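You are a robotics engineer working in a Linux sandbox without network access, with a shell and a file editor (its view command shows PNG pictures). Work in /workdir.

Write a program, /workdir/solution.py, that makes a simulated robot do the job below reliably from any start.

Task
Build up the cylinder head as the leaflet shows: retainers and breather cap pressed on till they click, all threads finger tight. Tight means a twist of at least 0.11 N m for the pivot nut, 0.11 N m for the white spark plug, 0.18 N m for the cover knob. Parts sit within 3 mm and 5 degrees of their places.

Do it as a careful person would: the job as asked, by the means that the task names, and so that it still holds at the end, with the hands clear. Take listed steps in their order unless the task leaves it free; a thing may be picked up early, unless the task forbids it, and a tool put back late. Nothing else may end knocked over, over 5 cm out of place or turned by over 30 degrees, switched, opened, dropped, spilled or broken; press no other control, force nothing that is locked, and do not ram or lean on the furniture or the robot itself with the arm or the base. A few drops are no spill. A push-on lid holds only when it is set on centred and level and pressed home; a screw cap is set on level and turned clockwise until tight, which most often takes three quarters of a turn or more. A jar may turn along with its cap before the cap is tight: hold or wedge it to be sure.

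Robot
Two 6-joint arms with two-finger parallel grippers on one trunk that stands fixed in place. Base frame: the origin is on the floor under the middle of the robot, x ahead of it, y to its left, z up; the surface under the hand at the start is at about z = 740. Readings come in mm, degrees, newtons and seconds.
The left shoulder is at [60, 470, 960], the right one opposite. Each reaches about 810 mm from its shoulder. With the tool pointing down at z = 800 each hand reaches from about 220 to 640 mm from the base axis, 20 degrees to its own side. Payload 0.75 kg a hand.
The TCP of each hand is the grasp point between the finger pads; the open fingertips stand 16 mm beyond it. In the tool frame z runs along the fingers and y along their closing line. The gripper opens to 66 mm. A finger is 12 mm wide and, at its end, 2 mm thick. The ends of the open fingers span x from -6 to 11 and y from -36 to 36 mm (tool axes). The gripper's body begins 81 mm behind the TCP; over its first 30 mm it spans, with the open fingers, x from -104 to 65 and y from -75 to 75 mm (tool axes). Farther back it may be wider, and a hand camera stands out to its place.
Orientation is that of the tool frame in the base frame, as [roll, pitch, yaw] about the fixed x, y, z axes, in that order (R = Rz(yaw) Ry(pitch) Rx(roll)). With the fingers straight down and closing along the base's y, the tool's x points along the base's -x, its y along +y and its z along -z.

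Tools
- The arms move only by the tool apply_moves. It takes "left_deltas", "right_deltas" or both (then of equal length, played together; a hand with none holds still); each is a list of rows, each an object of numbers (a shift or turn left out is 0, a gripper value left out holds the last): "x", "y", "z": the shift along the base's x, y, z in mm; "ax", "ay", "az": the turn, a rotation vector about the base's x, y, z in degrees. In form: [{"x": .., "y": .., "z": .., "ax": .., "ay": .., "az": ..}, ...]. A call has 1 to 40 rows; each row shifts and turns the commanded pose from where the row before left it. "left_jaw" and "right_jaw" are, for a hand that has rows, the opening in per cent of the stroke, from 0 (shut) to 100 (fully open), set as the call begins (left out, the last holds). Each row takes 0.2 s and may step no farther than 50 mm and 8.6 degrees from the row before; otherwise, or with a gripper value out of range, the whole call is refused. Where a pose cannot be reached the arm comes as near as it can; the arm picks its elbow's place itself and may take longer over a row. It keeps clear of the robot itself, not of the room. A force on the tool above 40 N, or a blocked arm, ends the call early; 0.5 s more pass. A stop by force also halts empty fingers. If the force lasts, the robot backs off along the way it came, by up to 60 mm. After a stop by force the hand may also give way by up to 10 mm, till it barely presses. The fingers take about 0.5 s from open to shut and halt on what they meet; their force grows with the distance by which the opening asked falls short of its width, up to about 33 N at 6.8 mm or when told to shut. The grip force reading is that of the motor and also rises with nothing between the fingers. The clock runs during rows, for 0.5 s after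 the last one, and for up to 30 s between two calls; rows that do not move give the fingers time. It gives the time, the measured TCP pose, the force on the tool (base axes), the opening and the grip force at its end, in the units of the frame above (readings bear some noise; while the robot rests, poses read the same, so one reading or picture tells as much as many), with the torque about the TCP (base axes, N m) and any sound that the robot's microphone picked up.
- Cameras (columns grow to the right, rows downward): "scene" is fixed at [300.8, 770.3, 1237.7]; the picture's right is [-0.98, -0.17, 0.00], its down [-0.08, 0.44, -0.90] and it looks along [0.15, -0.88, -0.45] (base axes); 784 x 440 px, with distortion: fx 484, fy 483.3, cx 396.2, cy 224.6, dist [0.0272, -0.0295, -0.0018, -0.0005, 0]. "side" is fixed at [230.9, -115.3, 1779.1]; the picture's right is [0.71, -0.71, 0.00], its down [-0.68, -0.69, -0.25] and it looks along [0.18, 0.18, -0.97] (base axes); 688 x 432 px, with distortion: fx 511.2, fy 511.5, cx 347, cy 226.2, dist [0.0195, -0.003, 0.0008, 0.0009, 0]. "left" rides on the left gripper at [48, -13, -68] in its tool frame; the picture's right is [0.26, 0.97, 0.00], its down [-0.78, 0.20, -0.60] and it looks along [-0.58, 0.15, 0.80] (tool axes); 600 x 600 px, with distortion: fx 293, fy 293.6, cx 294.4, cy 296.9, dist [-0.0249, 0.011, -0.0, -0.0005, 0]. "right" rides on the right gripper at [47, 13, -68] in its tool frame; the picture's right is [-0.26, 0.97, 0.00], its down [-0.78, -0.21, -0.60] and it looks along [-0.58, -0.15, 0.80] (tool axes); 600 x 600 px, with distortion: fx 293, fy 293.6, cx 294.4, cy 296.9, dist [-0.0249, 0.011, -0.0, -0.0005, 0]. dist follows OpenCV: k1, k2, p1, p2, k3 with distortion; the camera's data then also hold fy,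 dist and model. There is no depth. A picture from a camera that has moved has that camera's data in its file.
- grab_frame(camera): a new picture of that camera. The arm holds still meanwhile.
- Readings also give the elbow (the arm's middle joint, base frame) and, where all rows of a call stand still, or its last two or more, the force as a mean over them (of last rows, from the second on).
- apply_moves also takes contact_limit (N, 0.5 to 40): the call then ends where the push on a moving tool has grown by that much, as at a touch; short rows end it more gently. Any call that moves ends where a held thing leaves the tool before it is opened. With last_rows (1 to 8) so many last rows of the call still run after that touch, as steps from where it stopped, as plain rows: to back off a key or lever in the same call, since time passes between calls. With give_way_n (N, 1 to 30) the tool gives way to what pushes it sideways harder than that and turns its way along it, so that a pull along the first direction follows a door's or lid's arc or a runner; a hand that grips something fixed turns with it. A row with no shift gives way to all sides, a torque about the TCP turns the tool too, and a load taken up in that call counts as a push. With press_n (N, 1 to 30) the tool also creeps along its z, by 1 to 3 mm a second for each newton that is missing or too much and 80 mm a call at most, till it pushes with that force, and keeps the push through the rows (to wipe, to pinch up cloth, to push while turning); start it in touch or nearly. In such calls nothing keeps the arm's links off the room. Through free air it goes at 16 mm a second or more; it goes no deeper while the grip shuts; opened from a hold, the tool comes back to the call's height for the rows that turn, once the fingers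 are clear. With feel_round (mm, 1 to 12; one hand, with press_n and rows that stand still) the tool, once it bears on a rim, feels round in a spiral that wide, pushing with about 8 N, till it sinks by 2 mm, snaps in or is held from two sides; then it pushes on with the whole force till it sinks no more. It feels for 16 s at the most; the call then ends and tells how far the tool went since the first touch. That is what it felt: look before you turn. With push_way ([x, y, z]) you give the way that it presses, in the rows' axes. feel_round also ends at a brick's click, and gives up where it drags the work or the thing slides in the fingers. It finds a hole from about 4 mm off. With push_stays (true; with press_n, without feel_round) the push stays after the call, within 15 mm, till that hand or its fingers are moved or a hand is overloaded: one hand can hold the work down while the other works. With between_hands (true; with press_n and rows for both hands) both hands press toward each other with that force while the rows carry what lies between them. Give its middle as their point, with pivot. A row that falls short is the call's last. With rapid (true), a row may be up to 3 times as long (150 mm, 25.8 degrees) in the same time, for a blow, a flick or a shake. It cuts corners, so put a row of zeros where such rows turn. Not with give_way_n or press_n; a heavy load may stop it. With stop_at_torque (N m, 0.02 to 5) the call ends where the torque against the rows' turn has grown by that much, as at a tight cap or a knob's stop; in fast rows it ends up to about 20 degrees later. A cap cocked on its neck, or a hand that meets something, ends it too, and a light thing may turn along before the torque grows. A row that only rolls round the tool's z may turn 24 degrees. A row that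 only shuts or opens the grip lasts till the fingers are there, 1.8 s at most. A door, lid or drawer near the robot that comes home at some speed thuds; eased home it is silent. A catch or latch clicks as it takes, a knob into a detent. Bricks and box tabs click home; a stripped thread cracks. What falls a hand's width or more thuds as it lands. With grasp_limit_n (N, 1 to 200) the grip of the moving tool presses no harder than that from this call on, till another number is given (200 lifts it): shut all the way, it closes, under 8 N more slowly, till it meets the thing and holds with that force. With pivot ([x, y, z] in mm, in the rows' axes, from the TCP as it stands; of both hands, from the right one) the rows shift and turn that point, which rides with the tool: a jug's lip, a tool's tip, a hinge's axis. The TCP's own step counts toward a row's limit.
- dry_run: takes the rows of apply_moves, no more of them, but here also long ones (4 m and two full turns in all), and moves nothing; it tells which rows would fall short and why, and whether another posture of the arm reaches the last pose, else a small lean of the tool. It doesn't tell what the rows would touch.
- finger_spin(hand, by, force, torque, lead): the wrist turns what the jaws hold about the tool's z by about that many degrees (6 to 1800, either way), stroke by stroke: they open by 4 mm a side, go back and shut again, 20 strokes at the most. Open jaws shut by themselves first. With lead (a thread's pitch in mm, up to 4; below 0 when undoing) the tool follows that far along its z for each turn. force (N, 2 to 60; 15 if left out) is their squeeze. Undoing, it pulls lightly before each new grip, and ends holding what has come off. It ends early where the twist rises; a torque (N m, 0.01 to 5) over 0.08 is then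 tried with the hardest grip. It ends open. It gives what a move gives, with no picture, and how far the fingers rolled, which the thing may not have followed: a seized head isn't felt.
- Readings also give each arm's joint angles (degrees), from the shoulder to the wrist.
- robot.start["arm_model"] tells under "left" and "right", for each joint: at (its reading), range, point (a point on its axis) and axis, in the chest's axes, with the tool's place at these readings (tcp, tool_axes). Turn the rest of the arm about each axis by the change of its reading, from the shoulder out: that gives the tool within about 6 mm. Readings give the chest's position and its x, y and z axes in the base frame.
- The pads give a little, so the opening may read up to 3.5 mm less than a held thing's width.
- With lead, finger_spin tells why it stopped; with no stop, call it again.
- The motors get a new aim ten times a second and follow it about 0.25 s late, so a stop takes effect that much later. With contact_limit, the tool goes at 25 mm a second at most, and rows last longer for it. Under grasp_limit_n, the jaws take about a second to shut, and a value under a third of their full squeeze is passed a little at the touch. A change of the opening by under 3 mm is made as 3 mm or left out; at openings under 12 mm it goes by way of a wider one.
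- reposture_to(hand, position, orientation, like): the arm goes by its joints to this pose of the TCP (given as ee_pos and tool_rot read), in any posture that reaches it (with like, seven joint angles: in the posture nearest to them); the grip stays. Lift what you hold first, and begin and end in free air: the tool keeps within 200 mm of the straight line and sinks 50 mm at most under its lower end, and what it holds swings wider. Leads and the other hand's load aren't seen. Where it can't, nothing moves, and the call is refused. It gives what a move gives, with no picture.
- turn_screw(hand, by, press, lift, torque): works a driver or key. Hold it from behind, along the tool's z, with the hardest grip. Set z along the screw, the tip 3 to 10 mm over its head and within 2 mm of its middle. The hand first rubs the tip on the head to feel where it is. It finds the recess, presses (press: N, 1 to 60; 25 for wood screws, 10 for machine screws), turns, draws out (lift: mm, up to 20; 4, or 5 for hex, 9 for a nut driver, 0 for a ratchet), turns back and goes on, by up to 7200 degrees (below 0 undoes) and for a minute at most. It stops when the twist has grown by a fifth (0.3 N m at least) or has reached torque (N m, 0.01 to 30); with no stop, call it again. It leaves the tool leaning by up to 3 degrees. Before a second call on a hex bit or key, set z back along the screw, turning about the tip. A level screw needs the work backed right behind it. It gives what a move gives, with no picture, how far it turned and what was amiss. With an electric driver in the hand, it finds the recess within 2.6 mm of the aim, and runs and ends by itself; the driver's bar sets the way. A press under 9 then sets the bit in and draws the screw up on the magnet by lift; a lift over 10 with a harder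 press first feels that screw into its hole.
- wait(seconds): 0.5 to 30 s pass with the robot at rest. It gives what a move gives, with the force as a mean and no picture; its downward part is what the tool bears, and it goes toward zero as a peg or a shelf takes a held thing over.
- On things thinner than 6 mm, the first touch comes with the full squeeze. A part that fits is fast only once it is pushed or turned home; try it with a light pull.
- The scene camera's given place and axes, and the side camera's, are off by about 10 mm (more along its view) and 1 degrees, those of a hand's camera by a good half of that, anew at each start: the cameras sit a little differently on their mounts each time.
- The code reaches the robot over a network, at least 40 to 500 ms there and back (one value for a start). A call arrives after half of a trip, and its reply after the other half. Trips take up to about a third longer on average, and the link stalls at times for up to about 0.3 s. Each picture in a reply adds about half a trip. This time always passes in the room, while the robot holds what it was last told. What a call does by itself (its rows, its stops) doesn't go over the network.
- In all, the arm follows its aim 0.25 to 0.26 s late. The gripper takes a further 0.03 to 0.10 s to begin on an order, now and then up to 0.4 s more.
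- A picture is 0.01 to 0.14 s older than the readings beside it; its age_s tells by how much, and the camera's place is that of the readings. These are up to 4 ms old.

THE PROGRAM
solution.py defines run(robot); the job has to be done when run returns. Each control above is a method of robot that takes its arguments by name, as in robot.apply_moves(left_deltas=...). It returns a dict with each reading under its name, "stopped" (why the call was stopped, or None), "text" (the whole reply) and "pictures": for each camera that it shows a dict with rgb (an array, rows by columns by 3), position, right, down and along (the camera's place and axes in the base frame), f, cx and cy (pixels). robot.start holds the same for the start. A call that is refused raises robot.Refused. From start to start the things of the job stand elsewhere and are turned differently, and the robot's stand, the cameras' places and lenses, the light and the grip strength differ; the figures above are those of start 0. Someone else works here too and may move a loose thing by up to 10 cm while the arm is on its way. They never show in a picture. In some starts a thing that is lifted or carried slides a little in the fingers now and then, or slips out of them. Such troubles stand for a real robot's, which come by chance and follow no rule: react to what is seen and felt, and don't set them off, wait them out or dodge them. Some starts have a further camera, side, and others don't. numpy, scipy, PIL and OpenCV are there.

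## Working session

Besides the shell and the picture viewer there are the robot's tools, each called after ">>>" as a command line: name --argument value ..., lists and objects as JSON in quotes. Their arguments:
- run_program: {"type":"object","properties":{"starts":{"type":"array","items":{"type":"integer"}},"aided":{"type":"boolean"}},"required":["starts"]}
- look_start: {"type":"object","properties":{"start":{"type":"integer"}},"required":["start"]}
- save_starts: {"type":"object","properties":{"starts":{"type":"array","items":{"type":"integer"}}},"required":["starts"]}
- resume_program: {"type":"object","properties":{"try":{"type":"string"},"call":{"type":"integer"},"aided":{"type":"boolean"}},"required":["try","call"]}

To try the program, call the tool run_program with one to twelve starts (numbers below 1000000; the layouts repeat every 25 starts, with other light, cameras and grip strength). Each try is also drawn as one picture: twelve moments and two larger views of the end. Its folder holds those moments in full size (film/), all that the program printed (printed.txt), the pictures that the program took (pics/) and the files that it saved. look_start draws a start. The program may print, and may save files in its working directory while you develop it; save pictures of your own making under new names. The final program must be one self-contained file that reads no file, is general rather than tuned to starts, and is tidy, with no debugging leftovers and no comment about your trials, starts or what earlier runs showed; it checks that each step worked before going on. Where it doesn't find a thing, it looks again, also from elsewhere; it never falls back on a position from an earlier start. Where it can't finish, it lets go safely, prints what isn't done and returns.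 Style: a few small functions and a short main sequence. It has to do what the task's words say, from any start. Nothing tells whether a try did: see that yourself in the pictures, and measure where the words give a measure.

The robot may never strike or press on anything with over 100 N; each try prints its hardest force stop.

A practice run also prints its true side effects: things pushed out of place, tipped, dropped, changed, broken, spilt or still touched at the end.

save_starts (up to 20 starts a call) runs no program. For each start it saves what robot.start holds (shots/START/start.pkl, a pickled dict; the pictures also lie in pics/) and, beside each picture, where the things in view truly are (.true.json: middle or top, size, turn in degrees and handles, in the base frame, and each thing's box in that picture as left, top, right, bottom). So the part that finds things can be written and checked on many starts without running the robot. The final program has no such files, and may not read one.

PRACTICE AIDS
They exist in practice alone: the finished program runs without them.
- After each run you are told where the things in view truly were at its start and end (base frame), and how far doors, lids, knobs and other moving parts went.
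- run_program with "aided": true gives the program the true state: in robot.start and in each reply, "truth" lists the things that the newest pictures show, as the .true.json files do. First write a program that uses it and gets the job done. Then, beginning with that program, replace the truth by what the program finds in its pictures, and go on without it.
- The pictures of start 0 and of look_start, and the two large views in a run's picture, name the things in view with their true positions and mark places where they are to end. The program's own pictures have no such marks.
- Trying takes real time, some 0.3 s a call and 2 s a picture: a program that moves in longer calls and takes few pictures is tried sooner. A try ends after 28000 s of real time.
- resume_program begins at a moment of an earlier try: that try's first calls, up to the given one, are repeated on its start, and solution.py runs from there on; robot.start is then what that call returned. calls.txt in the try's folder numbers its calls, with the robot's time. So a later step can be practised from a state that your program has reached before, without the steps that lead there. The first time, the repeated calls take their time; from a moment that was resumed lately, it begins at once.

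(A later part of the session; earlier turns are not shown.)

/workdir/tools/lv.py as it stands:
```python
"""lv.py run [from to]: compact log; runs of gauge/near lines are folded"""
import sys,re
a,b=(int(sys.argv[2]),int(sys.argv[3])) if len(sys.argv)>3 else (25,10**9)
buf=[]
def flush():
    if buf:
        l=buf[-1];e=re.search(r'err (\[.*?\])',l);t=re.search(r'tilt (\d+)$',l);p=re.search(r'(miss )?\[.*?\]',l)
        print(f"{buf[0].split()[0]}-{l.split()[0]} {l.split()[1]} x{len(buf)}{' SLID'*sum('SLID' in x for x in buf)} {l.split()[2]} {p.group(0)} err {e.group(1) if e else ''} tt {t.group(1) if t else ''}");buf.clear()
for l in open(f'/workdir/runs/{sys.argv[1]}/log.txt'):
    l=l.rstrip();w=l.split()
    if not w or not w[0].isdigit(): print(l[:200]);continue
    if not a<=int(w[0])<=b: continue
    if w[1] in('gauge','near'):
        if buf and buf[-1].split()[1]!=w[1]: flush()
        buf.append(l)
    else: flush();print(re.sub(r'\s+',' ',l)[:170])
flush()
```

```bash
cd /workdir && python tools/lv.py 027_start110 911 1300 | cut -c1-170 | grep -v "^[0-9]* lower" | grep -vE "^[0-9]+ (gasket|cover|knob|cap) " ; grep -E "^24 " runs/027_start110/log.txt | head -20; grep -E "room|draw" runs/027_start110/log.txt | cut -c1-200
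```

```text
911 tight [ 18.4 -20.3 138.2] tilt 0.3 yaw -106 0.97 True |true [ 18. -20. 145.] err [ 0.4 -0.3 -0.5] yaw -76 tilt 0
911 == plug#10 placed=False t=1340 real=2663 cpu=206
911 plan plug right cost 22 lean -72 w 11.5 gap 23.5 final True tilt 25
913 weak look right 0.5
913 !! SETBACK plug the spark plug does not lie as was thought F [1.6, 0.3, 2.7] T [-0.11, 0.13, 0.07] gap 65.8
915 == plug#10 placed=False t=1348 real=2672 cpu=207
921 weak look right 0.5
921 search
921 plug None 0.22
940 survey
940 plug None 0.22
940 !! SETBACK plug the spark plug is not to be seen F [-13.3, 10.8, -2.7] T [-0.05, -0.09, 0.07] gap 66.0
941 == plug#10 placed=False t=1416 real=2767 cpu=233
960 survey
960 plug None 0.22
960 !! SETBACK plug the spark plug is not to be seen F [-6.0, -6.0, 0.1] T [0.01, 0.06, 0.07] gap 65.8
962 == plug#10 placed=False t=1480 real=2852 cpu=255
981 survey
981 plug None 0.22
981 !! SETBACK plug the spark plug is not to be seen F [-10.6, 2.8, -1.1] T [0.08, 0.09, 0.06] gap 66.0
982 == plug#10 placed=False t=1530 real=2918 cpu=273
1001 survey
1001 plug None 0.22
1001 !! SETBACK plug the spark plug is not to be seen F [3.7, 2.6, 1.8] T [-0.16, 0.08, 0.09] gap 65.8
1003 == plug#10 placed=False t=1580 real=2994 cpu=292
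1022 survey
1022 plug [ 232.1 -399.6 1.2] tilt 90.7 yaw 93 0.03
1022 == plug#10 placed=False t=1627 real=3063 cpu=309
1022 plan plug right cost 58 lean 117 w 13.2 gap 28.992559877770823 final False tilt 33
1025 weak look right 0.5
1025 !! SETBACK plug the spark plug does not lie as was thought F [-11.4, -3.9, 5.2] T [0.0, 0.12, 0.02] gap 66.0
1026 == plug#10 placed=False t=1653 real=3110 cpu=314
1028 weak look right 0.5
1030 weak look right 0.5
1032 weak look right 0.5
1032 search
1032 plug None 0.03
1051 survey
1051 plug None 0.03
1051 !! SETBACK plug the spark plug is not to be seen F [2.0, -2.6, 3.7] T [0.09, 0.05, 0.04] gap 66.0
1052 == plug#10 placed=False t=1714 real=3268 cpu=334
1071 survey
1071 plug [ 274.4 -289.7 1.3] tilt 89.3 yaw -120 0.30
1071 == plug#10 placed=False t=1748 real=3320 cpu=350
1071 plan plug right cost 26 lean -72 w 11.5 gap 23.5 final True tilt 24
1073 weak look right 0.5
1073 !! SETBACK plug the spark plug does not lie as was thought F [-13.8, -3.4, 2.2] T [0.05, -0.08, 0.06] gap 65.8
1075 == plug#10 placed=False t=1768 real=3334 cpu=351
1081 search
1081 plug None 0.30
1100 survey
1100 plug None 0.30
1100 !! SETBACK plug the spark plug is not to be seen F [-12.6, 9.0, -2.2] T [-0.02, -0.06, 0.06] gap 66.0
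1102 == plug#10 placed=False t=1837 real=3419 cpu=371
1121 survey
1121 plug [ 175.2 -416.5 0.8] tilt 90.6 yaw -46 0.03
1121 == plug#10 placed=False t=1871 real=3475 cpu=387
1121 plan plug right cost 67 lean -99 w 13.2 gap 20.346613115577384 final False tilt 31
1123 weak look right 0.5
1123 !! SETBACK plug the spark plug does not lie as was thought F [0.9, -0.1, 4.4] T [-0.03, 0.09, 0.0] gap 65.5
1125 == plug#10 placed=False t=1894 real=3550 cpu=393
1133 weak look right 0.5
1133 search
1133 plug [ 274.6 -293.8 1.2] tilt 88.2 yaw -118 0.19
1133 == plug#10 placed=False t=1918 real=3620 cpu=398
1133 plan plug right cost 21 lean -54 w 11.5 gap 28.994133323647045 final True tilt 37
1136 weak look right 0.5
1136 !! SETBACK plug the spark plug does not lie as was thought F [-10.2, -2.9, 2.3] T [-0.09, 0.15, -0.08] gap 65.8
1138 == plug#10 placed=False t=1929 real=3634 cpu=400
1140 weak look right 0.5
1144 weak look right 0.5
1144 search
1144 plug None 0.19
1163 survey
1163 plug [ 274.7 -289.8 1.3] tilt 89.9 yaw -121 0.29
1163 == plug#10 placed=False t=1988 real=3734 cpu=425
1163 plan plug right cost 25 lean -72 w 11.5 gap 23.5 final True tilt 23
1166 weak look right 0.5
1166 !! SETBACK plug the spark plug does not lie as was thought F [-13.4, -4.8, 2.2] T [0.01, -0.1, 0.08] gap 65.8
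1167 == plug#10 placed=False t=2014 real=3758 cpu=427
1169 weak look right 0.5
1173 weak look right 0.5
1173 search
1173 plug [ 274.3 -288.4 2.1] tilt 89.5 yaw -121 0.18
1173 == plug#10 placed=False t=2025 real=3779 cpu=431
1173 plan plug right cost 23 lean -54 w 11.0 gap 18.31522857616136 final True tilt 36
1175 weak look right 0.5
1175 !! SETBACK plug the spark plug does not lie as was thought F [-13.3, -7.6, 2.6] T [0.06, -0.03, 0.12] gap 65.8
1177 == plug#10 placed=False t=2034 real=3790 cpu=432
1183 search
1183 plug None 0.18
1202 survey
1202 plug [ 132.4 -434.9 -2.6] tilt 84.2 yaw 87 0.02
1202 == plug#10 placed=False t=2092 real=3899 cpu=461
1202 room [200] None [0. 0. 0.]
1202 !! SETBACK plug no hand can take the spark plug F [-14.5, 12.1, -2.4] T [-0.06, -0.05, 0.08] gap 66.0
1204 == plug#10 placed=False t=2124 real=3959 cpu=482
1210 weak look right 0.5
1212 search
1212 plug None 0.02
1232 survey
1232 plug [ 274. -290.1 1. ] tilt 90.2 yaw -121 0.09
1232 == plug#10 placed=False t=2190 real=4097 cpu=510
1232 plan plug right cost 30 lean 63 w 11.5 gap 18.574390406282173 final True tilt 29
1235 confirm [ 272. -288.6 0.5] tilt 88.8 yaw -121 0.25 |true [ 241. -268. 0.] err [-2.1 -0.7 1.3] yaw 149 tilt 90
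1237-1239 near x2 0.80 miss [0.5 0.6 1.4] err [-0.2  0.5  1.3] tt 90
1241 weak look right 0.5
1241-1241 near x1 0.78 miss [-0.7  1.6  0.5] err [0.5 0.9 1.3] tt 90
1243 weak look right 0.5
1243-1243 near x1 0.78 miss [-1.1 -0.3  0. ] err [-0.   0.8  1.3] tt 90
1246-1246 gauge x1 0.70/1 [ 275.4 -286.6   33.9] err [0.9 0.4 1.3] tt 90
1246 == plug#10 placed=False t=2230 real=4160 cpu=514
1247 watch left [ 93.5 188.4 142.1]
1250-1265 gauge x6 SLID 0.86/2 [-54.6  -0.2  93.5] err [-0.2 -0.  -1. ] tt 1
1268-1268 gauge x1 0.82/2 [-54.   -0.   85.9] err [ 0.5  0.1 -0.5] tt 1
1273 inspect 0.84 True [-53.7 0.3 84.4] tilt 0.4 yaw -59 |true [-54. 0. 124.] err [ 0. 0.3 -1. ] yaw -58 tilt 0
1273 == plug#10 placed=True t=2266 real=4281 cpu=523
1273 stroke right 240 lean 0 [ 52.1 43.7 58.6 -3.4 79.2 -111.8] [ 51.4 43.6 58.9 -3.4 79.1 127.5]
1284 twist [-54.8 0.7 115.1] roll 126.5 F [9.9, 12.3, 1.0] T [-0.19, 0.26, 0.09] gap 19.8 None
1287 twist [-55.5 1.9 110.9] roll 126.5 F [10.1, 12.9, 0.0] T [-0.11, 0.04, 0.09] gap 19.8 None
1290 twist [-55.4 1.1 111.1] roll 126.6 F [10.0, 12.9, 0.4] T [-0.13, 0.27, 0.11] gap 19.8 None
1293 twist [-55.3 1.6 109.9] roll 126.5 F [7.4, 8.8, 0.2] T [0.06, -0.03, 0.13] gap 19.8 None
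1297 twist [-55.5 -0.4 109.9] roll 25.4 F [0.8, 1.0, 0.4] T [0.11, -0.14, 0.08] gap 20.0 9
24 survey
24     spring [-107.1  177.6    0.1] tilt 0.0 yaw -119 0.60
24     spring [119.3 144.9   0.5] tilt 1.8 yaw -81 0.39
24     retainer [-147.3  -88.9   -0.1] tilt 0.0 yaw -24 0.55
24     retainer [ -0.4 132.7  -0. ] tilt 0.0 yaw 133 0.51
24     arm [-134.3    4.1   -0. ] tilt 0.0 yaw -51 0.77
24     arm [ -7.9 221.    0. ] tilt 0.0 yaw -59 0.36
24     nut [-152.7  342.3   -0. ] tilt 0.0 yaw 178 0.56
24     nut [-110.5  290.9   -0. ] tilt 0.0 yaw 166 0.42
24     plug [ 273.7 -289.8    1.3] tilt 90.4 yaw -121 0.22
24     gasket [ -75.  -165.5    8.1] tilt 0.0 yaw 180 0.50
24     cover [ -23.8 -332.5   -0.8] tilt 0.3 yaw -143 0.54
24     knob [201.3 -75.4  -1.6] tilt 86.7 yaw -78 0.28
24     cap [  14.  -135.8    9. ] tilt 89.0 yaw -5 0.45
24 == spring#0 placed=False t=46 real=196 cpu=40
24  plan spring right cost 9 lean 27 w 19 gap 31.0 final True tilt 27
1202   room [200] None [0. 0. 0.]
```

```bash
cd /workdir && python tools/over.py 027_start103 400 1.1 4 293 293n 027_start110:913 913n 1073 1073n 027_start107:797 797n 807 807n 813 813n
```

```text
(no output)
```

View /workdir/v/a.png

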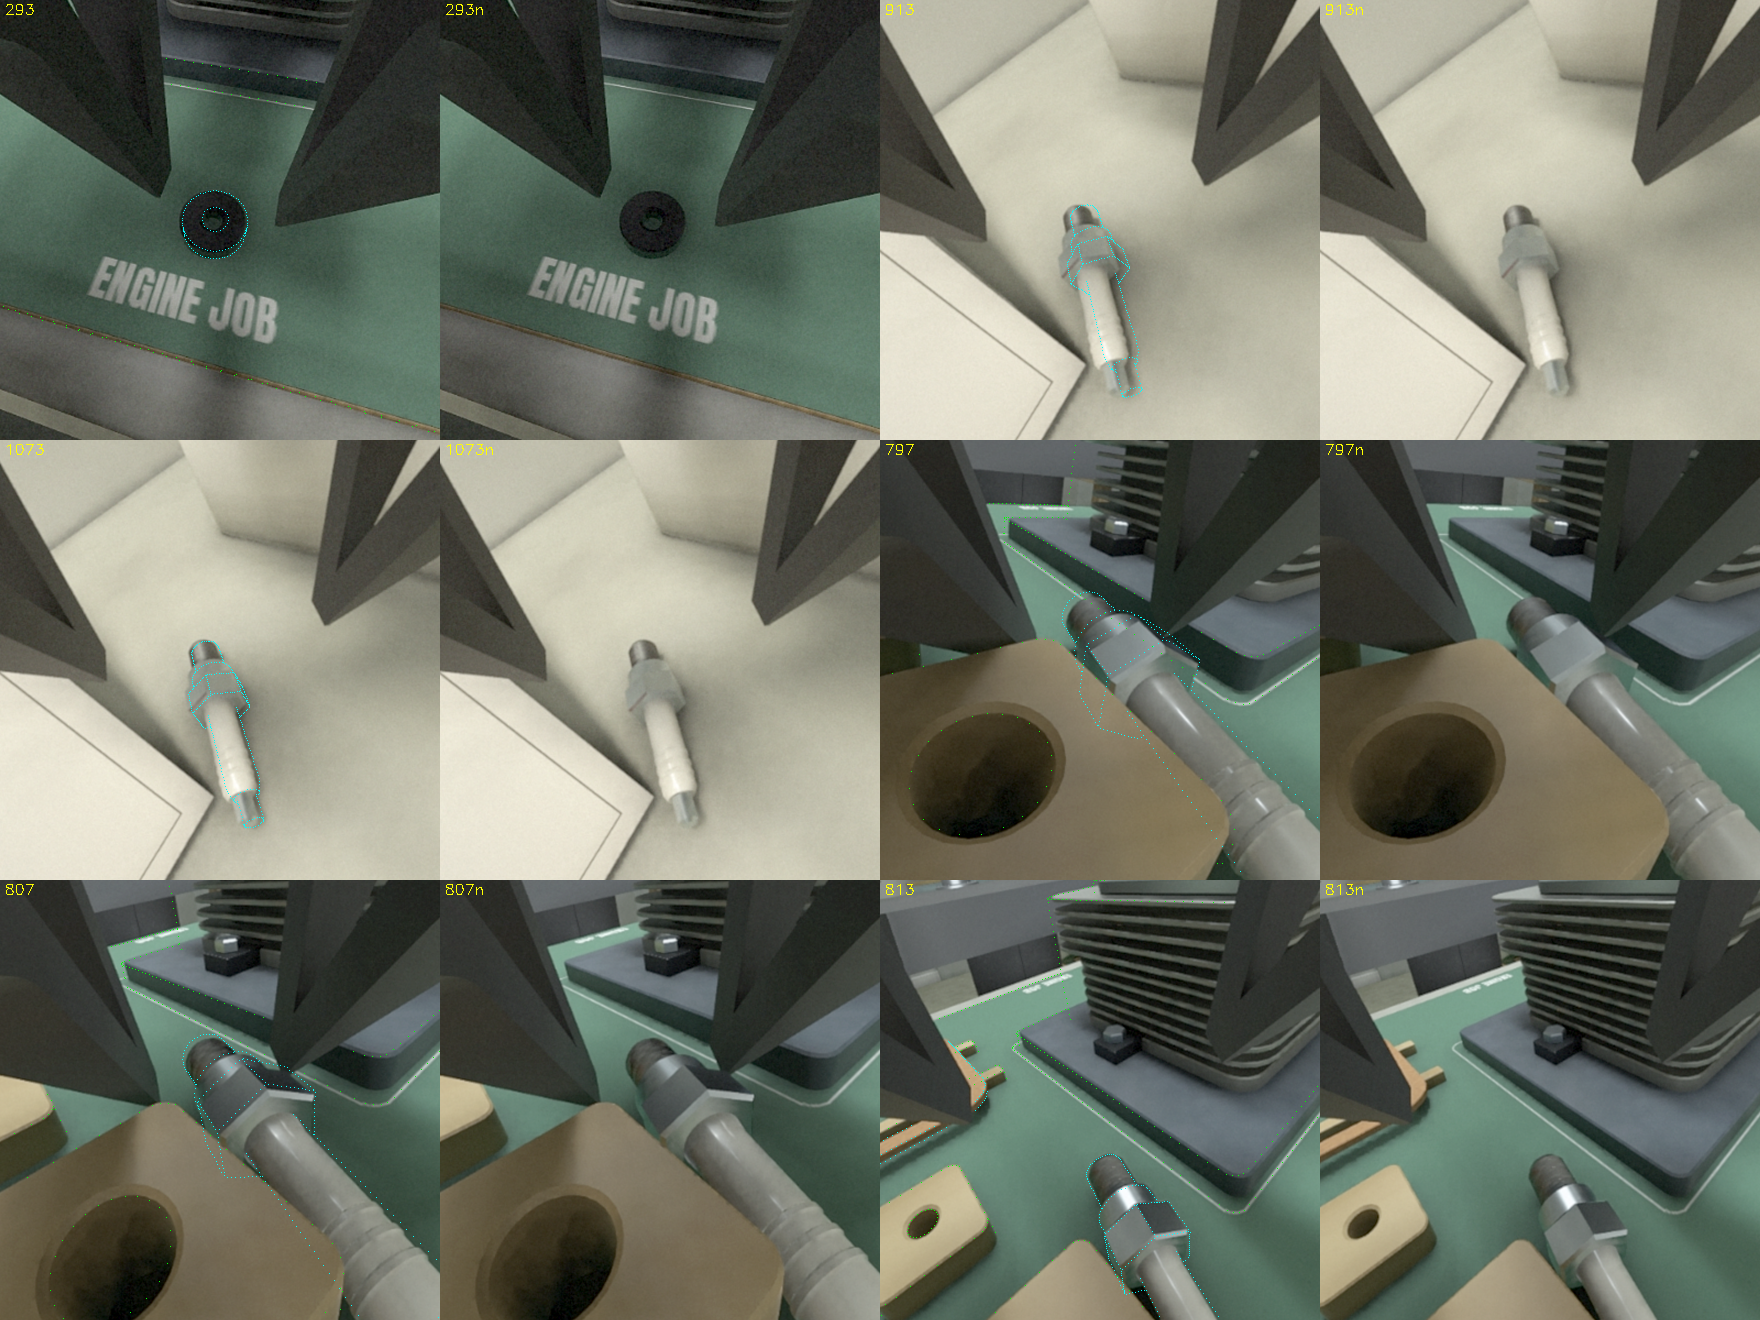

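```bash
cd /workdir && for a in "101 270 330" "101 399 440" "101 500 540" "114 271 300" "114 500 640"; do set -- $a; echo "--- $1"; python tools/lv.py 027_start$1 $2 $3 | cut -c1-150 | grep -v "^[0-9]* lower"; done
```

```text
--- 101
270-279 gauge x4 0.88/2 [42.  19.4 91. ] err [ 0.7 -0.4 -0. ] tt 2
282-282 gauge x1 0.93/2 [42.2 19.8 71.9] err [ 0.7 -0.3 -0.1] tt 1
285-285 gauge x1 0.85/2 [41.3 18.3 53.5] err [-0.4 -1.1 -0.5] tt 1
288-288 gauge x1 0.84/2 [40.8 18.6 39.8] err [ 0.3 -0.9 -0.2] tt 1
291-291 gauge x1 0.93/2 [41.8 18.1 39.7] err [ 0.5 -1.4 -0.3] tt 1
294-294 gauge x1 0.96/2 [41.8 18.3 37.9] err [ 0.5 -1.2 -0.1] tt 1
299 inspect 0.83 False [41.5 14. 38.9] tilt 3.5 yaw -0 |true [42.3 19.5 85. ] err [-0.3 -2.6 0.8] yaw -27 tilt 0
299 !! SETBACK rod the push rod does not sit right F [-0.8, 0.6, -4.0] T [0.06, -0.12, -0.06] gap 12.5
301 == rod#4 placed=False t=460 real=1079 cpu=152
301 plan rod right cost 5 lean 9 w 6.5 gap 18.901825490704063 final True tilt 9
304 confirm [41.9 15.3 38.8] tilt 2.9 yaw 0 0.00 |true [42.3 19.5 85. ] err [-0.3 -1.8 0.8] yaw -27 tilt 0
306-308 near x2 0.84 miss [-0.6  0.1  0.3] err [1.4 0.2 0.8] tt 0
311-311 gauge x1 0.94/1 [41.9 18.1 98.6] err [ 0.5 -0.5  0.6] tt 1
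311 == rod#4 placed=False t=475 real=1102 cpu=154
313 watch left [-188.1 93.5 195.5]
316-328 gauge x5 0.88/2 [42.7 20.4 98.8] err [ 0.6 -0.8 -1.2] tt 1
--- 101
399 inspect 0.95 True [ 41.3 -19.6 38. ] tilt 1.1 yaw 136 |true [ 41.7 -19.6 85. ] err [ 0.2 -0.7 0. ] yaw 90 tilt 0
399 == arm#6 placed=False t=571 real=1304 cpu=173
399 plan arm right cost 12 lean 18 w 16.4 gap 28.729600987099545 final True tilt 18
402 confirm [ 23.9 181.2 0. ] tilt 0.0 yaw 71 0.65 |true [ 22.6 183.9 7. ] err [ 2. -0.8 -0.3] yaw 70 tilt 0
404-408 near x3 0.84 miss [-0.5 -0.8 -0.3] err [ 2.2 -0.5 -0.3] tt 0
411-411 gauge x1 0.79/1 [ 24.  180.1  35.4] err [ 2.1 -0.9 -0. ] tt 0
411 == arm#6 placed=False t=592 real=1332 cpu=177
413 !! SETBACK arm stopped in row 6 (right hand): the held thing left the tool; the commanded pose is now the measured one F [3.0, 3.2, 0.7] T [-0.04,
414 == arm#6 placed=False t=597 real=1336 cpu=177
415 == arm#6 placed=False t=598 real=1337 cpu=177
421 search
421 arm [ 20.6 139.5 -0.2] tilt 0.0 yaw 56 0.79
421 == arm#6 placed=False t=614 real=1364 cpu=185
421 plan arm right cost 8 lean 9 w 16.4 gap 29.0 final True tilt 9
423 confirm [ 20.7 139.4 -0.2] tilt 0.1 yaw 56 0.79 |true [ 20.1 141.8 7. ] err [ 1.8 -0.7 -0.5] yaw 55 tilt 0
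425-427 near x2 0.76 miss [ 0.2 -0.5 -0.3] err [ 1.5 -0.8 -0.5] tt 0
430-430 gauge x1 0.74/1 [ 20.7 136.6  35.5] err [ 0.7 -0.5  0.1] tt 1
430 == arm#6 placed=False t=633 real=1385 cpu=188
431 watch left [-11.1 209.7 117.5]
434-440 gauge x3 0.85/2 [ 17.5  18.8 152.3] err [-0.7  0.3 -0.1] tt 1
--- 101
500 inspect 0.90 True [ 18.1 -20.9 128.6] tilt 2.7 yaw -0 |true [ 20.7 -20.3 135. ] err [-0.7 -0.3 0.3] yaw -1 tilt 0
500 == nut#8 placed=False t=719 real=1560 cpu=207
500 plan nut left cost 26 lean 54 w 13.5 gap 28.46141732261187 final True tilt 54
503 confirm [-38.5 325.6 -0. ] tilt 0.0 yaw -134 0.58 |true [-42.4 325.7 7. ] err [ 3.9 -0.1 -0.7] yaw 15 tilt 0
505-505 near x1 0.92 miss [-2.2 -0.7  5.5] err [ 3.3 -0.5 -0.7] tt 0
507 weak look left 0.6230366492146597
507-507 near x1 0.94 miss [-0.7  0.8  0.8] err [ 3.1 -1.3 -0.6] tt 0
510-510 gauge x1 0.87/1 [-38.9 325.1  34. ] err [ 3.5  0.1 -0.7] tt 3
510 == nut#8 placed=False t=741 real=1585 cpu=211
510 !! SETBACK nut the pivot nut can't be put there as it is held F [7.6, -3.2, -5.8] T [-0.1, -0.11, 0.09] gap 15.0
512 == nut#8 placed=False t=743 real=1587 cpu=211
514-514 gauge x1 0.94/1 [-39.1 323.8  33.4] err [ 3.4 -2.3 -1.3] tt 3
514 !! SETBACK nut the pivot nut can't be put there as it is held F [-6.9, 2.5, 0.5] T [-0.02, -0.15, 0.12] gap 15.0
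516 == nut#8 placed=False t=748 real=1594 cpu=212
518-524 gauge x4 0.92/1 [-98.3 245.6   2. ] err [2.6 0.9 0.2] tt 10
527 aside [-99.2 243.8 0. ] tilt 0.0 yaw -151 0.58 |true [-101.6 243.6 8. ] err [ 2.4 0.2 -1.7] yaw -3 tilt 10
527 == nut#8 placed=False t=760 real=1615 cpu=214
527 plan nut right cost 18 lean -9 w 13.5 gap 25.6 final True tilt 9
530 confirm [-96.8 244.6 0. ] tilt 0.0 yaw 148 0.60 |true [-99.6 243.7 7. ] err [ 2.8 0.9 -0.7] yaw -3 tilt 0
532-536 near x3 0.94 miss [-0.7 -0.3 -1.1] err [ 2.6  0.9 -0.7] tt 0
539-539 gauge x1 0.88/1 [-96.1 244.5  34.8] err [ 2.4  0.7 -0.9] tt 0
539 == nut#8 placed=False t=784 real=1642 cpu=218
540 watch left [-152.6 73. 81.3]
--- 114
271 inspect 0.64 True [ -4.7 -19.9 94.9] tilt 1.0 yaw 149 |true [ -3.7 -19.3 107. ] err [-1.2 -0.7 -1.6] yaw -57 tilt 0
271 == retainer#2 placed=False t=325 real=930 cpu=124
271 plan retainer right cost 16 lean -9 w 20 gap 32.288434340435664 final True tilt 9
275 confirm [ 98.5 109.6 0. ] tilt 0.0 yaw -90 0.55 |true [ 95.4 111.9 4. ] err [ 3.1 -2.3 -0.6] yaw 125 tilt 0
277-285 near x5 0.95 miss [-6.1  3.4 -4.7] err [ 2.9 -1.7 -0.6] tt 0
287 !! SETBACK retainer the fingers did not close on the spring retainer F [-2.4, -4.7, 10.4] T [-0.19, 0.17, 0.0] gap 0.0
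290 == retainer#2 placed=False t=361 real=994 cpu=131
290 plan retainer right cost 21 lean -18 w 20 gap 32.288434340435664 final True tilt 16
293 !! SETBACK retainer the hand does not come free F [-5.3, -3.5, -2.8] T [0.06, -0.03, 0.06] gap 8.1
295 == retainer#2 placed=False t=367 real=1001 cpu=132
295 plan retainer right cost 24 lean -18 w 20 gap 32.288434340435664 final True tilt 16
297 confirm [105.7 111.7 6.7] tilt 180.0 yaw 104 0.53 |true [103.3 113.5 4. ] err [ 2.4 -1.7 -0.6] yaw 131 tilt 0
299-299 near x1 0.95 miss [ 2.9 -2.8  4.6] err [ 2.5 -1.9 -0.7] tt 0
--- 114
501-513 gauge x5 0.89/2 [42.6 19.9 92.5] err [ 1.1 -0.1  0.5] tt 2
516-516 gauge x1 0.91/2 [42.6 19.5 76.8] err [ 1.5 -0.2  0.8] tt 1
519-519 gauge x1 0.83/2 [42.7 20.1 60.6] err [1.4 0.  0.6] tt 1
522-522 gauge x1 0.87/2 [40.7 19.4 45.4] err [ 0.7 -0.1  0.4] tt 1
525-525 gauge x1 0.78/2 [42.3 20.3 39.2] err [ 1.1 -0.2  1.2] tt 1
528-528 gauge x1 0.92/2 [42.5 20.1 39.6] err [ 1.1 -0.3  1.6] tt 1
531-531 gauge x1 0.98/2 [41.6 20.2 39.8] err [ 0.7 -0.3  1.8] tt 1
534-534 gauge x1 0.82/2 [43.2 21.2 39.7] err [1.  0.2 1.7] tt 1
537-537 gauge x1 0.86/2 [44.4 22.3 40.2] err [2.3 0.8 2.2] tt 1
537 caught [ 45. 18.9 121.5] roll 58.8 F [-1.2, -1.6, 13.3] T [-0.27, -0.12, -0.02] gap 5.4 [44.4 22.3 40.2]
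540-552 gauge x5 0.89/2 [44.5 20.6 94.9] err [ 1.6 -0.  -0.1] tt 1
552 caught [ 46.7 19.6 178.6] roll 54.3 F [-6.0, -7.3, 3.1] T [0.01, 0.06, 0.03] gap 5.4 [44.5 20.6 94.9]
555-564 gauge x4 0.93/2 [43.2 20.2 91.2] err [0.9 0.3 1.2] tt 1
567-567 gauge x1 0.92/2 [42.8 20.  73.8] err [1.3 0.2 0.8] tt 2
570-570 gauge x1 0.91/2 [40.1 18.6 53.3] err [ 0.6 -0.7 -0.7] tt 1
573-573 gauge x1 0.85/2 [43.6 20.3 37.9] err [ 1.3  0.  -0.1] tt 1
578 inspect 0.91 False [42.6 16.4 37.4] tilt 2.2 yaw 0 |true [41.7 20. 85. ] err [ 1.1 -1.7 -0.6] yaw -22 tilt 0
578 !! SETBACK rod the push rod does not sit right F [-0.8, 0.1, -5.7] T [0.02, -0.12, 0.0] gap 13.5
580 == rod#4 placed=False t=604 real=1585 cpu=177
580 plan rod right cost 5 lean 9 w 6.5 gap 18.901825490704063 final True tilt 9
583 confirm [42.7 15.9 37.4] tilt 2.5 yaw 0 0.00 |true [41.7 20. 85. ] err [ 1.6 -2. -0.7] yaw -22 tilt 0
585-591 near x4 0.85 miss [-0.4 -0.3 -0.4] err [ 1.8 -0.3 -0.7] tt 0
594-594 gauge x1 0.71/1 [45.9 18.4 93.6] err [ 3.  -0.4 -0.5] tt 2
594 == rod#4 placed=False t=622 real=1611 cpu=180
596 watch left [-12.9 209.7 195.5]
599-620 gauge x8 0.83/2 [42.9 20.8 93.4] err [ 0.7 -0.2 -0.6] tt 0
623-623 gauge x1 0.85/2 [42.7 18.1 74.9] err [ 1.6 -0.8 -0.1] tt 0
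626-626 gauge x1 0.76/2 [41.  17.4 56.3] err [ 1.  -1.5 -0.7] tt 1
629-629 gauge x1 0.89/2 [41.3 18.9 37.4] err [-0.1 -1.  -0.6] tt 1
634 inspect 0.89 True [41.4 20.5 38.5] tilt 1.1 yaw 0 |true [41.7 20. 85. ] err [0.6 0.6 0.5] yaw -22 tilt 0
634 == rod#5 placed=False t=653 real=1681 cpu=187
634 plan rod right cost 10 lean 27 w 6.5 gap 18.87929903611541 final True tilt 27
637 confirm [ 80.4 200.7 0. ] tilt 0.5 yaw -0 0.00 |true [ 76.1 201.8 47. ] err [ 4.4 -0.7 0. ] yaw -3 tilt 0
639-639 near x1 0.89 miss [0.2 1.6 0.9] err [ 4.7 -0.5  0. ] tt 0
```

```bash
cd /workdir && for a in "107 337 365" "107 395 425" "113 821 900" "113 1220 1240" "114 921 935" "106 601 615" "106 1053 1160" "101 1164 1240"; do set -- $a; echo "--- $1"; python tools/lv.py 027_start$1 $2 $3 | cut -c1-140 | grep -v "^[0-9]* lower" | grep -v "==" ; done
```

```text
--- 107
337 inspect 0.92 True [41.3 20.1 37.2] tilt 0.9 yaw 106 |true [42. 20. 85.] err [ 0.1 0.2 -0.8] yaw 60 tilt 1
337 plan rod right cost 20 lean 54 w 6.5 gap 18.912358375142123 final True tilt 54
340 confirm [ 79.9 200.3 0. ] tilt 0.2 yaw -0 0.00 |true [ 80. 200. 47.] err [-0. 0.4 0. ] yaw 0 tilt 0
342-348 near x4 0.99 miss [-0.4 -0.2 -0.3] err [ 0.1  0.1 -0. ] tt 0
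352 !! SETBACK rod the hand does not come free F [11.0, 11.7, -3.5] T [-0.09, -0.04, 0.03] gap 5.4
355 watch left [-56.1 159.8 177.3]
358-364 gauge x3 0.82/2 [ 42.4 -19.9  97.9] err [ 0.1 -1.6 -1.1] tt 2
--- 107
395 inspect 0.94 True [ 42.9 -20.3 37.5] tilt 1.0 yaw 121 |true [ 42. -20. 85.] err [ 0.1 0. -0.5] yaw 58 tilt 1
395 plan arm left cost 30 lean 0 w 16.4 gap 23.729600987099545 final False tilt 0
398 confirm [ 38.1 177.6 0. ] tilt 0.0 yaw -101 0.74 |true [ 38. 175. 7.] err [-0.3 0.6 -0.3] yaw -102 tilt 0
400-408 near x5 0.81 miss [ 1.9 -2.   6.5] err [-0.5  0.9 -0.3] tt 0
410 !! SETBACK arm the fingers did not close on the rocker arm F [0.9, 0.1, -3.9] T [-0.03, -0.08, -0.12] gap 0.0
413 plan arm left cost 35 lean 0 w 16.4 gap 25.34608300526214 final False tilt 7
416 confirm [ 39. 177.5 0. ] tilt 0.0 yaw -102 0.66 |true [ 39. 175. 7.] err [-0.4 0.6 -0.3] yaw -102 tilt 0
418-422 near x3 0.75 miss [-0.  -0.1  1.2] err [-0.5  0.6 -0.3] tt 0
425-425 gauge x1 0.82/1 [ 40.  179.   34.2] err [-0.4  1.1 -0.3] tt 7
--- 113
822-824 gauge x2 0.81/1 [-26.3 202.5  11.7] err [-0.8  0.6  3.7] tt 95
827 aside [-26.5 203.1 8.3] tilt 90.0 yaw 120 0.23 |true [-20. 205. 8.] err [-1. 1.3 0.3] yaw -150 tilt 95
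827 plan nut left cost 30 lean 45 w 15.7 gap 28.589949493661173 final True tilt 45
829 !! SETBACK nut the pivot nut does not lie as was thought F [-9.6, 3.4, 1.7] T [-0.01, 0.02, -0.1] gap 65.7
836 search
836 nut [-25.5 203.2 8.2] tilt 94.6 yaw 120 0.56
836 plan nut left cost 32 lean 54 w 15.7 gap 28.42289935320947 final True tilt 41
838 confirm [-25.5 203.3 8.2] tilt 94.6 yaw 120 0.56 |true [-20. 206. 8.] err [-0. 0.4 -0.3] yaw -150 tilt 95
840-842 near x2 0.93 miss [ 0.9 -0.5 -0.6] err [ 0.1  0.3 -0.3] tt 95
845-845 gauge x1 0.92/1 [-25.8 204.5  44.7] err [ 0.6  0.8 -0.8] tt 95
846 watch right [ 42. -205.8 99.4]
849-864 gauge x6 0.82/2 [ 17.9 -19.6 147.4] err [-3.2 -1.6 -1.3] tt 4
868 bites [ 18.1 -21.2 152.6] roll -106.2 F [-10.0, 9.0, -7.3] T [0.01, 0.37, -0.1] gap 15.1 [ 0.1 -0.4 0.3]
873 inspect 0.85 True [ 18.8 -20.4 146.2] tilt 6.3 yaw -41 |true [ 18. -20. 153.] err [ 0.2 -0.2 -0.6] yaw 169 tilt 0
873 stroke left 120 lean 24 [-53.5 51.8 37.9 20.7 83.3 -73.3] [-39.1 46.1 48.7 -24. 73.8 66. ]
886 twist [ 18.1 -20. 155.4] roll 65.9 F [-11.8, 9.2, 0.5] T [0.18, -0.2, 0.15] gap 13.3 None
888 rocker yaw -0.9 0.77 |true [ 20. -20. 135.] err [-0.4 -0.6 0.2] yaw 1 tilt 0
889 twist [ 18. -21.1 157.6] roll 66.0 F [-8.7, 5.1, -0.2] T [-0.02, -0.14, 0.11] gap 13.3 None
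891 rocker yaw 0.5 0.81 |true [ 20. -20. 135.] err [-0.3 -0.8 0.3] yaw 3 tilt 0
892 twist [ 17.8 -21.8 155.7] roll 66.4 F [-10.7, 6.6, 0.1] T [0.08, -0.15, 0.13] gap 13.1 None
894 rocker yaw 2.5 0.76 |true [ 21. -20. 135.] err [-1.2 -0.8 0.5] yaw 4 tilt 0
895 twist [ 17.7 -20.5 155.2] roll 66.1 F [-12.1, 8.9, -0.5] T [0.0, -0.26, 0.15] gap 13.3 None
897 rocker yaw 4.6 0.83 |true [ 21. -20. 135.] err [-1.5 -0.5 0.4] yaw 5 tilt 0
898 twist [ 17.6 -22.1 154.7] roll 66.2 F [-11.7, 8.0, 0.2] T [-0.06, -0.18, 0.07] gap 13.3 None
900 rocker yaw 4.5 0.85 |true [ 20. -20. 135.] err [-0.6 -0.4 0.4] yaw 5 tilt 0
--- 113
1221-1221 gauge x1 0.92/1 [-140.1  -55.3    1.2] err [-0.3 -1.  -0.3] tt 1
1223 aside [-139.3 -55. 0. ] tilt 0.0 yaw 180 0.40 |true [-139. -54. 34.] err [-0.3 -1. -1.5] yaw 179 tilt 1
1223 plan cover left cost 13 lean -9 w 35 gap 60.92043938695234 final True tilt 9
1226 !! SETBACK cover the rocker cover does not lie as was thought F [-7.0, 12.4, 0.0] T [0.06, 0.04, -0.07] gap 65.8
1235 search
1235 cover [-139.2 -54.7 0.2] tilt 0.5 yaw 179 0.46
1235 plan cover left cost 12 lean -9 w 35 gap 65.92043938695234 final True tilt 9
1238 confirm [-138.8 -54. 0.2] tilt 0.6 yaw 180 0.46 |true [-139. -54. 33.] err [ 0. -0.3 -0.3] yaw 179 tilt 0
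1240-1240 near x1 0.93 miss [ 1.1 -2.2  1.4] err [ 0.  -0.6 -0.3] tt 0
--- 114
921 tight [ 18.4 20.2 137.1] tilt 0.1 yaw -54 0.93 True |true [ 17.6 20.3 145. ] err [ 0.8 -0.1 -1.6] yaw 93 tilt 0
921 plan nut right cost 6 lean 0 w 13.5 gap 25.6 final True tilt 0
923 !! SETBACK nut the pivot nut does not lie as was thought F [0.3, 1.3, 2.8] T [-0.03, 0.06, -0.05] gap 66.0
931 search
931 nut None 0.03
--- 106
601 tight [ 17.7 -20.2 137.2] tilt 0.2 yaw 68 0.87 True |true [ 17.7 -19.4 145. ] err [ 0.1 -0.8 -1.5] yaw 95 tilt 0
601 plan plug right cost 16 lean -54 w 11.5 gap 26.16379929087296 final True tilt 34
603 !! SETBACK plug the spark plug does not lie as was thought F [-9.0, -0.8, 2.9] T [-0.03, 0.13, 0.05] gap 66.0
611 search
611 plug [186.2 -64.4 0.2] tilt 88.9 yaw -31 0.26
611 plan plug right cost 15 lean -54 w 11.5 gap 33.99413332364705 final True tilt 36
613 confirm [185.1 -64.6 0.2] tilt 88.9 yaw -31 0.26 |true [164.5 -96.3 0. ] err [ 1.1 -1.6 0.9] yaw 58 tilt 90
615-615 near x1 0.74 miss [-0.3  1.4 -0.6] err [ 0.9 -2.1  0.9] tt 90
--- 106
1053 inspect 0.92 True [ 18. -0.4 102.8] tilt 0.3 yaw 0 |true [ 18. -0.4 135. ] err [-0.1 0.1 0.3] yaw -2 tilt 0
1053 plan knob right cost 27 lean 90 w 26.0 gap 38.0 final True tilt 15
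1056 weak look right 0.5
1056 confirm [ 121.1 -208.9 2.6] tilt 87.9 yaw -151 0.39 |true [ 157.7 -188.6 4. ] err [-3.3 -2. -0. ] yaw 25 tilt 90
1058 weak look right 0.5
1058-1058 near x1 0.74 miss [ 0.5 -2.9 -2.3] err [-2.7 -1.8 -0. ] tt 90
1060 weak look right 0.5
1060-1060 near x1 0.69 miss [-0.5 -1.3 -0.8] err [-2.9 -1.8 -0. ] tt 90
1063 weak look right 0.5
1063-1063 gauge x1 0.68/1 [ 120.9 -208.9   39.5] err [-2.7 -1.6 -0.3] tt 90
1064 watch left [-128.7 110.1 161.8]
1066 weak look right 0.5
1067-1067 gauge x1 0.64/2 [ 15.3   6.2 183.7] err [-1.   0.8 -1.6] tt 3
1069 weak look right 0.5
1070-1070 gauge x1 0.64/2 [ 22.7  -3.8 166.3] err [-0.2  0.  -2.7] tt 10
1072 weak look right 0.5
1073-1073 gauge x1 0.63/2 [ 18.7  -2.8 169.8] err [-0.2  0.1 -3.2] tt 10
1075 weak look right 0.5
1076-1076 gauge x1 0.62/2 [ 19.4  -3.5 166.9] err [ 1.2 -1.1 -3.1] tt 9
1078 weak look right 0.5
1079-1079 gauge x1 0.65/2 [ 16.7   0.8 168.8] err [-0.2  0.6 -2.3] tt 7
1081 weak look right 0.5
1082-1082 gauge x1 0.60/2 [ 17.9  -0.8 167. ] err [-0.3  0.1 -2. ] tt 8
1084 weak look right 0.5
1085-1085 gauge x1 0.65/2 [ 19.6  -1.2 169.2] err [ 0.3 -0.5 -2.8] tt 8
1087 weak look right 0.5
1088-1088 gauge x1 0.67/2 [ 18.6  -0.4 165.1] err [ 0.   0.1 -2.9] tt 7
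1090 weak look right 0.5
1091-1091 gauge x1 0.63/2 [ 19.4   0.7 164.9] err [ 0.1  0.2 -2.2] tt 8
1093 weak look right 0.5
1094-1094 gauge x1 0.62/2 [ 19.3   1.6 164.3] err [ 0.6 -0.1 -2.7] tt 9
1096 weak look right 0.5
1097-1097 gauge x1 0.56/2 [ 11.2   4.8 156.9] err [-2.9  1.  -6.7] tt 28
1100-1100 gauge x1 SLID 0.54/2 [ 26.9 -16.  131.4] err [ -9.5   8.3 -12.6] tt 55
1102 weak look right 0.5
1103-1103 gauge x1 0.63/2 [ 22.4  -4.1 122.4] err [-14.9  14.7 -17.9] tt 59
1105 weak look right 0.5
1106-1106 gauge x1 0.54/2 [ 24.1  -4.3 124.6] err [-13.2  14.2 -15.8] tt 58
1108 weak look right 0.5
1109-1109 gauge x1 0.58/2 [ 24.8  -5.2 125.9] err [-12.6  14.4 -15.4] tt 57
1109 caught [ 18.3 1.3 190.5] roll -120.8 F [13.1, 5.0, 23.4] T [0.01, -0.77, 0.1] gap 25.6 [ 24.8 -5.2 125.9]
1111 weak look right 0.5
1112-1112 gauge x1 0.32/2 [ 23.4  -1.2 170.4] err [-15.2  17.1 -15.8] tt 57
1114 weak look right 0.5
1115-1115 gauge x1 0.36/2 [ 19.5   0.3 170.6] err [-16.   18.4 -14.5] tt 54
1115 !! SETBACK knob a pose is out of reach F [-3.8, -1.6, 2.7] T [-0.19, 0.06, 0.07] gap 25.5
1120 weak look right 0.5
1121-1121 gauge x1 0.36/2 [ 19.3   1.8 180.3] err [-16.6  19.2 -14.8] tt 54
1122 !! SETBACK knob the cover knob can't be put there as it is held F [10.9, 2.9, -5.1] T [0.01, -0.1, 0.05] gap 25.5
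1127 weak look right 0.5
1127-1134 gauge x4 0.20/1 [-183.7  144.1    3.6] err [-10.6  -1.9 -28.1] tt 132
1137 aside [-184.2 143.1 3.7] tilt 82.0 yaw -93 0.39 |true [-140.5 127.2 37. ] err [-11.1 -3.1 -28. ] yaw 59 tilt 132
1137 plan knob right cost 26 lean -72 w 26.0 gap 38.0 final True tilt 10
1139 !! SETBACK knob the cover knob does not lie as was thought F [-5.7, -7.3, 1.2] T [-0.14, 0.0, 0.04] gap 65.5
1148 search
1148 knob [-186.6 173.1 2.1] tilt 79.8 yaw 135 0.43
1148 plan knob right cost 21 lean -72 w 26.0 gap 38.0 final True tilt 16
1151 confirm [-185.9 173. 1.8] tilt 79.3 yaw 135 0.43 |true [-160.2 145.5 10. ] err [ 0.2 0.6 -1.1] yaw 174 tilt 80
1153-1155 near x2 0.79 miss [-0.7  1.1  1. ] err [-0.2  1.1 -1.1] tt 80
1158-1158 gauge x1 0.85/1 [-186.5  173.1   40.4] err [0.4 0.5 0.3] tt 81
1159 watch left [-13.2 209.9 179.5]
--- 101
1164 inspect 0.95 True [ 18.7 0.1 102.6] tilt 0.5 yaw -1 |true [ 18. -0.4 135. ] err [0.8 0.7 0.1] yaw -2 tilt 0
1164 plan knob right cost 14 lean -45 w 26.0 gap 38.23639610306789 final True tilt 27
1167 confirm [141. -46.1 -7.7] tilt 69.4 yaw 62 0.32 |true [124.7 -74.7 5. ] err [-0.6 -2.7 0.7] yaw 104 tilt 71
1169-1177 near x5 0.80 miss [-1.1 -0.   0.5] err [ 0.2 -3.1  0.7] tt 71
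1180 !! SETBACK knob stopped in row 4 (right hand): the held thing left the tool; the commanded pose is now the measured one F [4.7, 0.4, -0
1182 watch left [-13.1 259.9 201.8]
1185-1197 gauge x5 0.14/2 [ 19.5  -1.3 163.5] err [-110.3   68.7  196.5] tt 71
1200-1200 gauge x1 0.11/2 [ 18.8   2.  148.8] err [-110.3   70.8  181.8] tt 71
1203-1203 gauge x1 0.33/2 [ 19.5  -1.3 129.5] err [-110.2   68.9  162.5] tt 71
1206-1206 gauge x1 0.29/2 [ 19.9   1.7 119.4] err [-109.6   71.4  152.4] tt 71
1209-1209 gauge x1 0.13/2 [ 19.3  -0.2 116.8] err [-110.2   69.8  149.8] tt 71
1214 inspect 0.58 False [ 8.5 4.4 102.5] tilt 1.2 yaw 135 |true [129.5 -69.5 5. ] err [-120.8 74.7 135.5] yaw -146 tilt 71
1214 !! SETBACK knob the cover knob does not sit right F [0.4, -0.2, -4.2] T [0.19, -0.05, 0.01] gap 13.1
1215 plan knob right cost 8 lean 0 w 26.0 gap 38.39325631397588 final True tilt 1
1218 !! SETBACK knob the cover knob does not lie as was thought F [1.1, 1.1, 2.3] T [-0.05, 0.06, 0.04] gap 65.6
1225 inspect 0.22 False [ 18.8 0.6 119.7] tilt 0.9 yaw -0 |true [129.5 -69.5 5. ] err [-110.7 69.5 152.7] yaw -146 tilt 71
1231 search
1231 knob [153.1 -43.9 -7.4] tilt 71.6 yaw 48 0.33
1231 plan knob right cost 16 lean -45 w 26.0 gap 38.23639610306789 final True tilt 29
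1233 confirm [153.2 -45.1 -7.6] tilt 70.2 yaw 47 0.30 |true [129.5 -69.5 5. ] err [-0.6 -1.8 0.3] yaw -146 tilt 71
1235 weak look right 0.6257309941520468
1235-1239 near x3 0.87 miss [-0.1  1.2  0.3] err [-1.3 -1.7  0.3] tt 71
```

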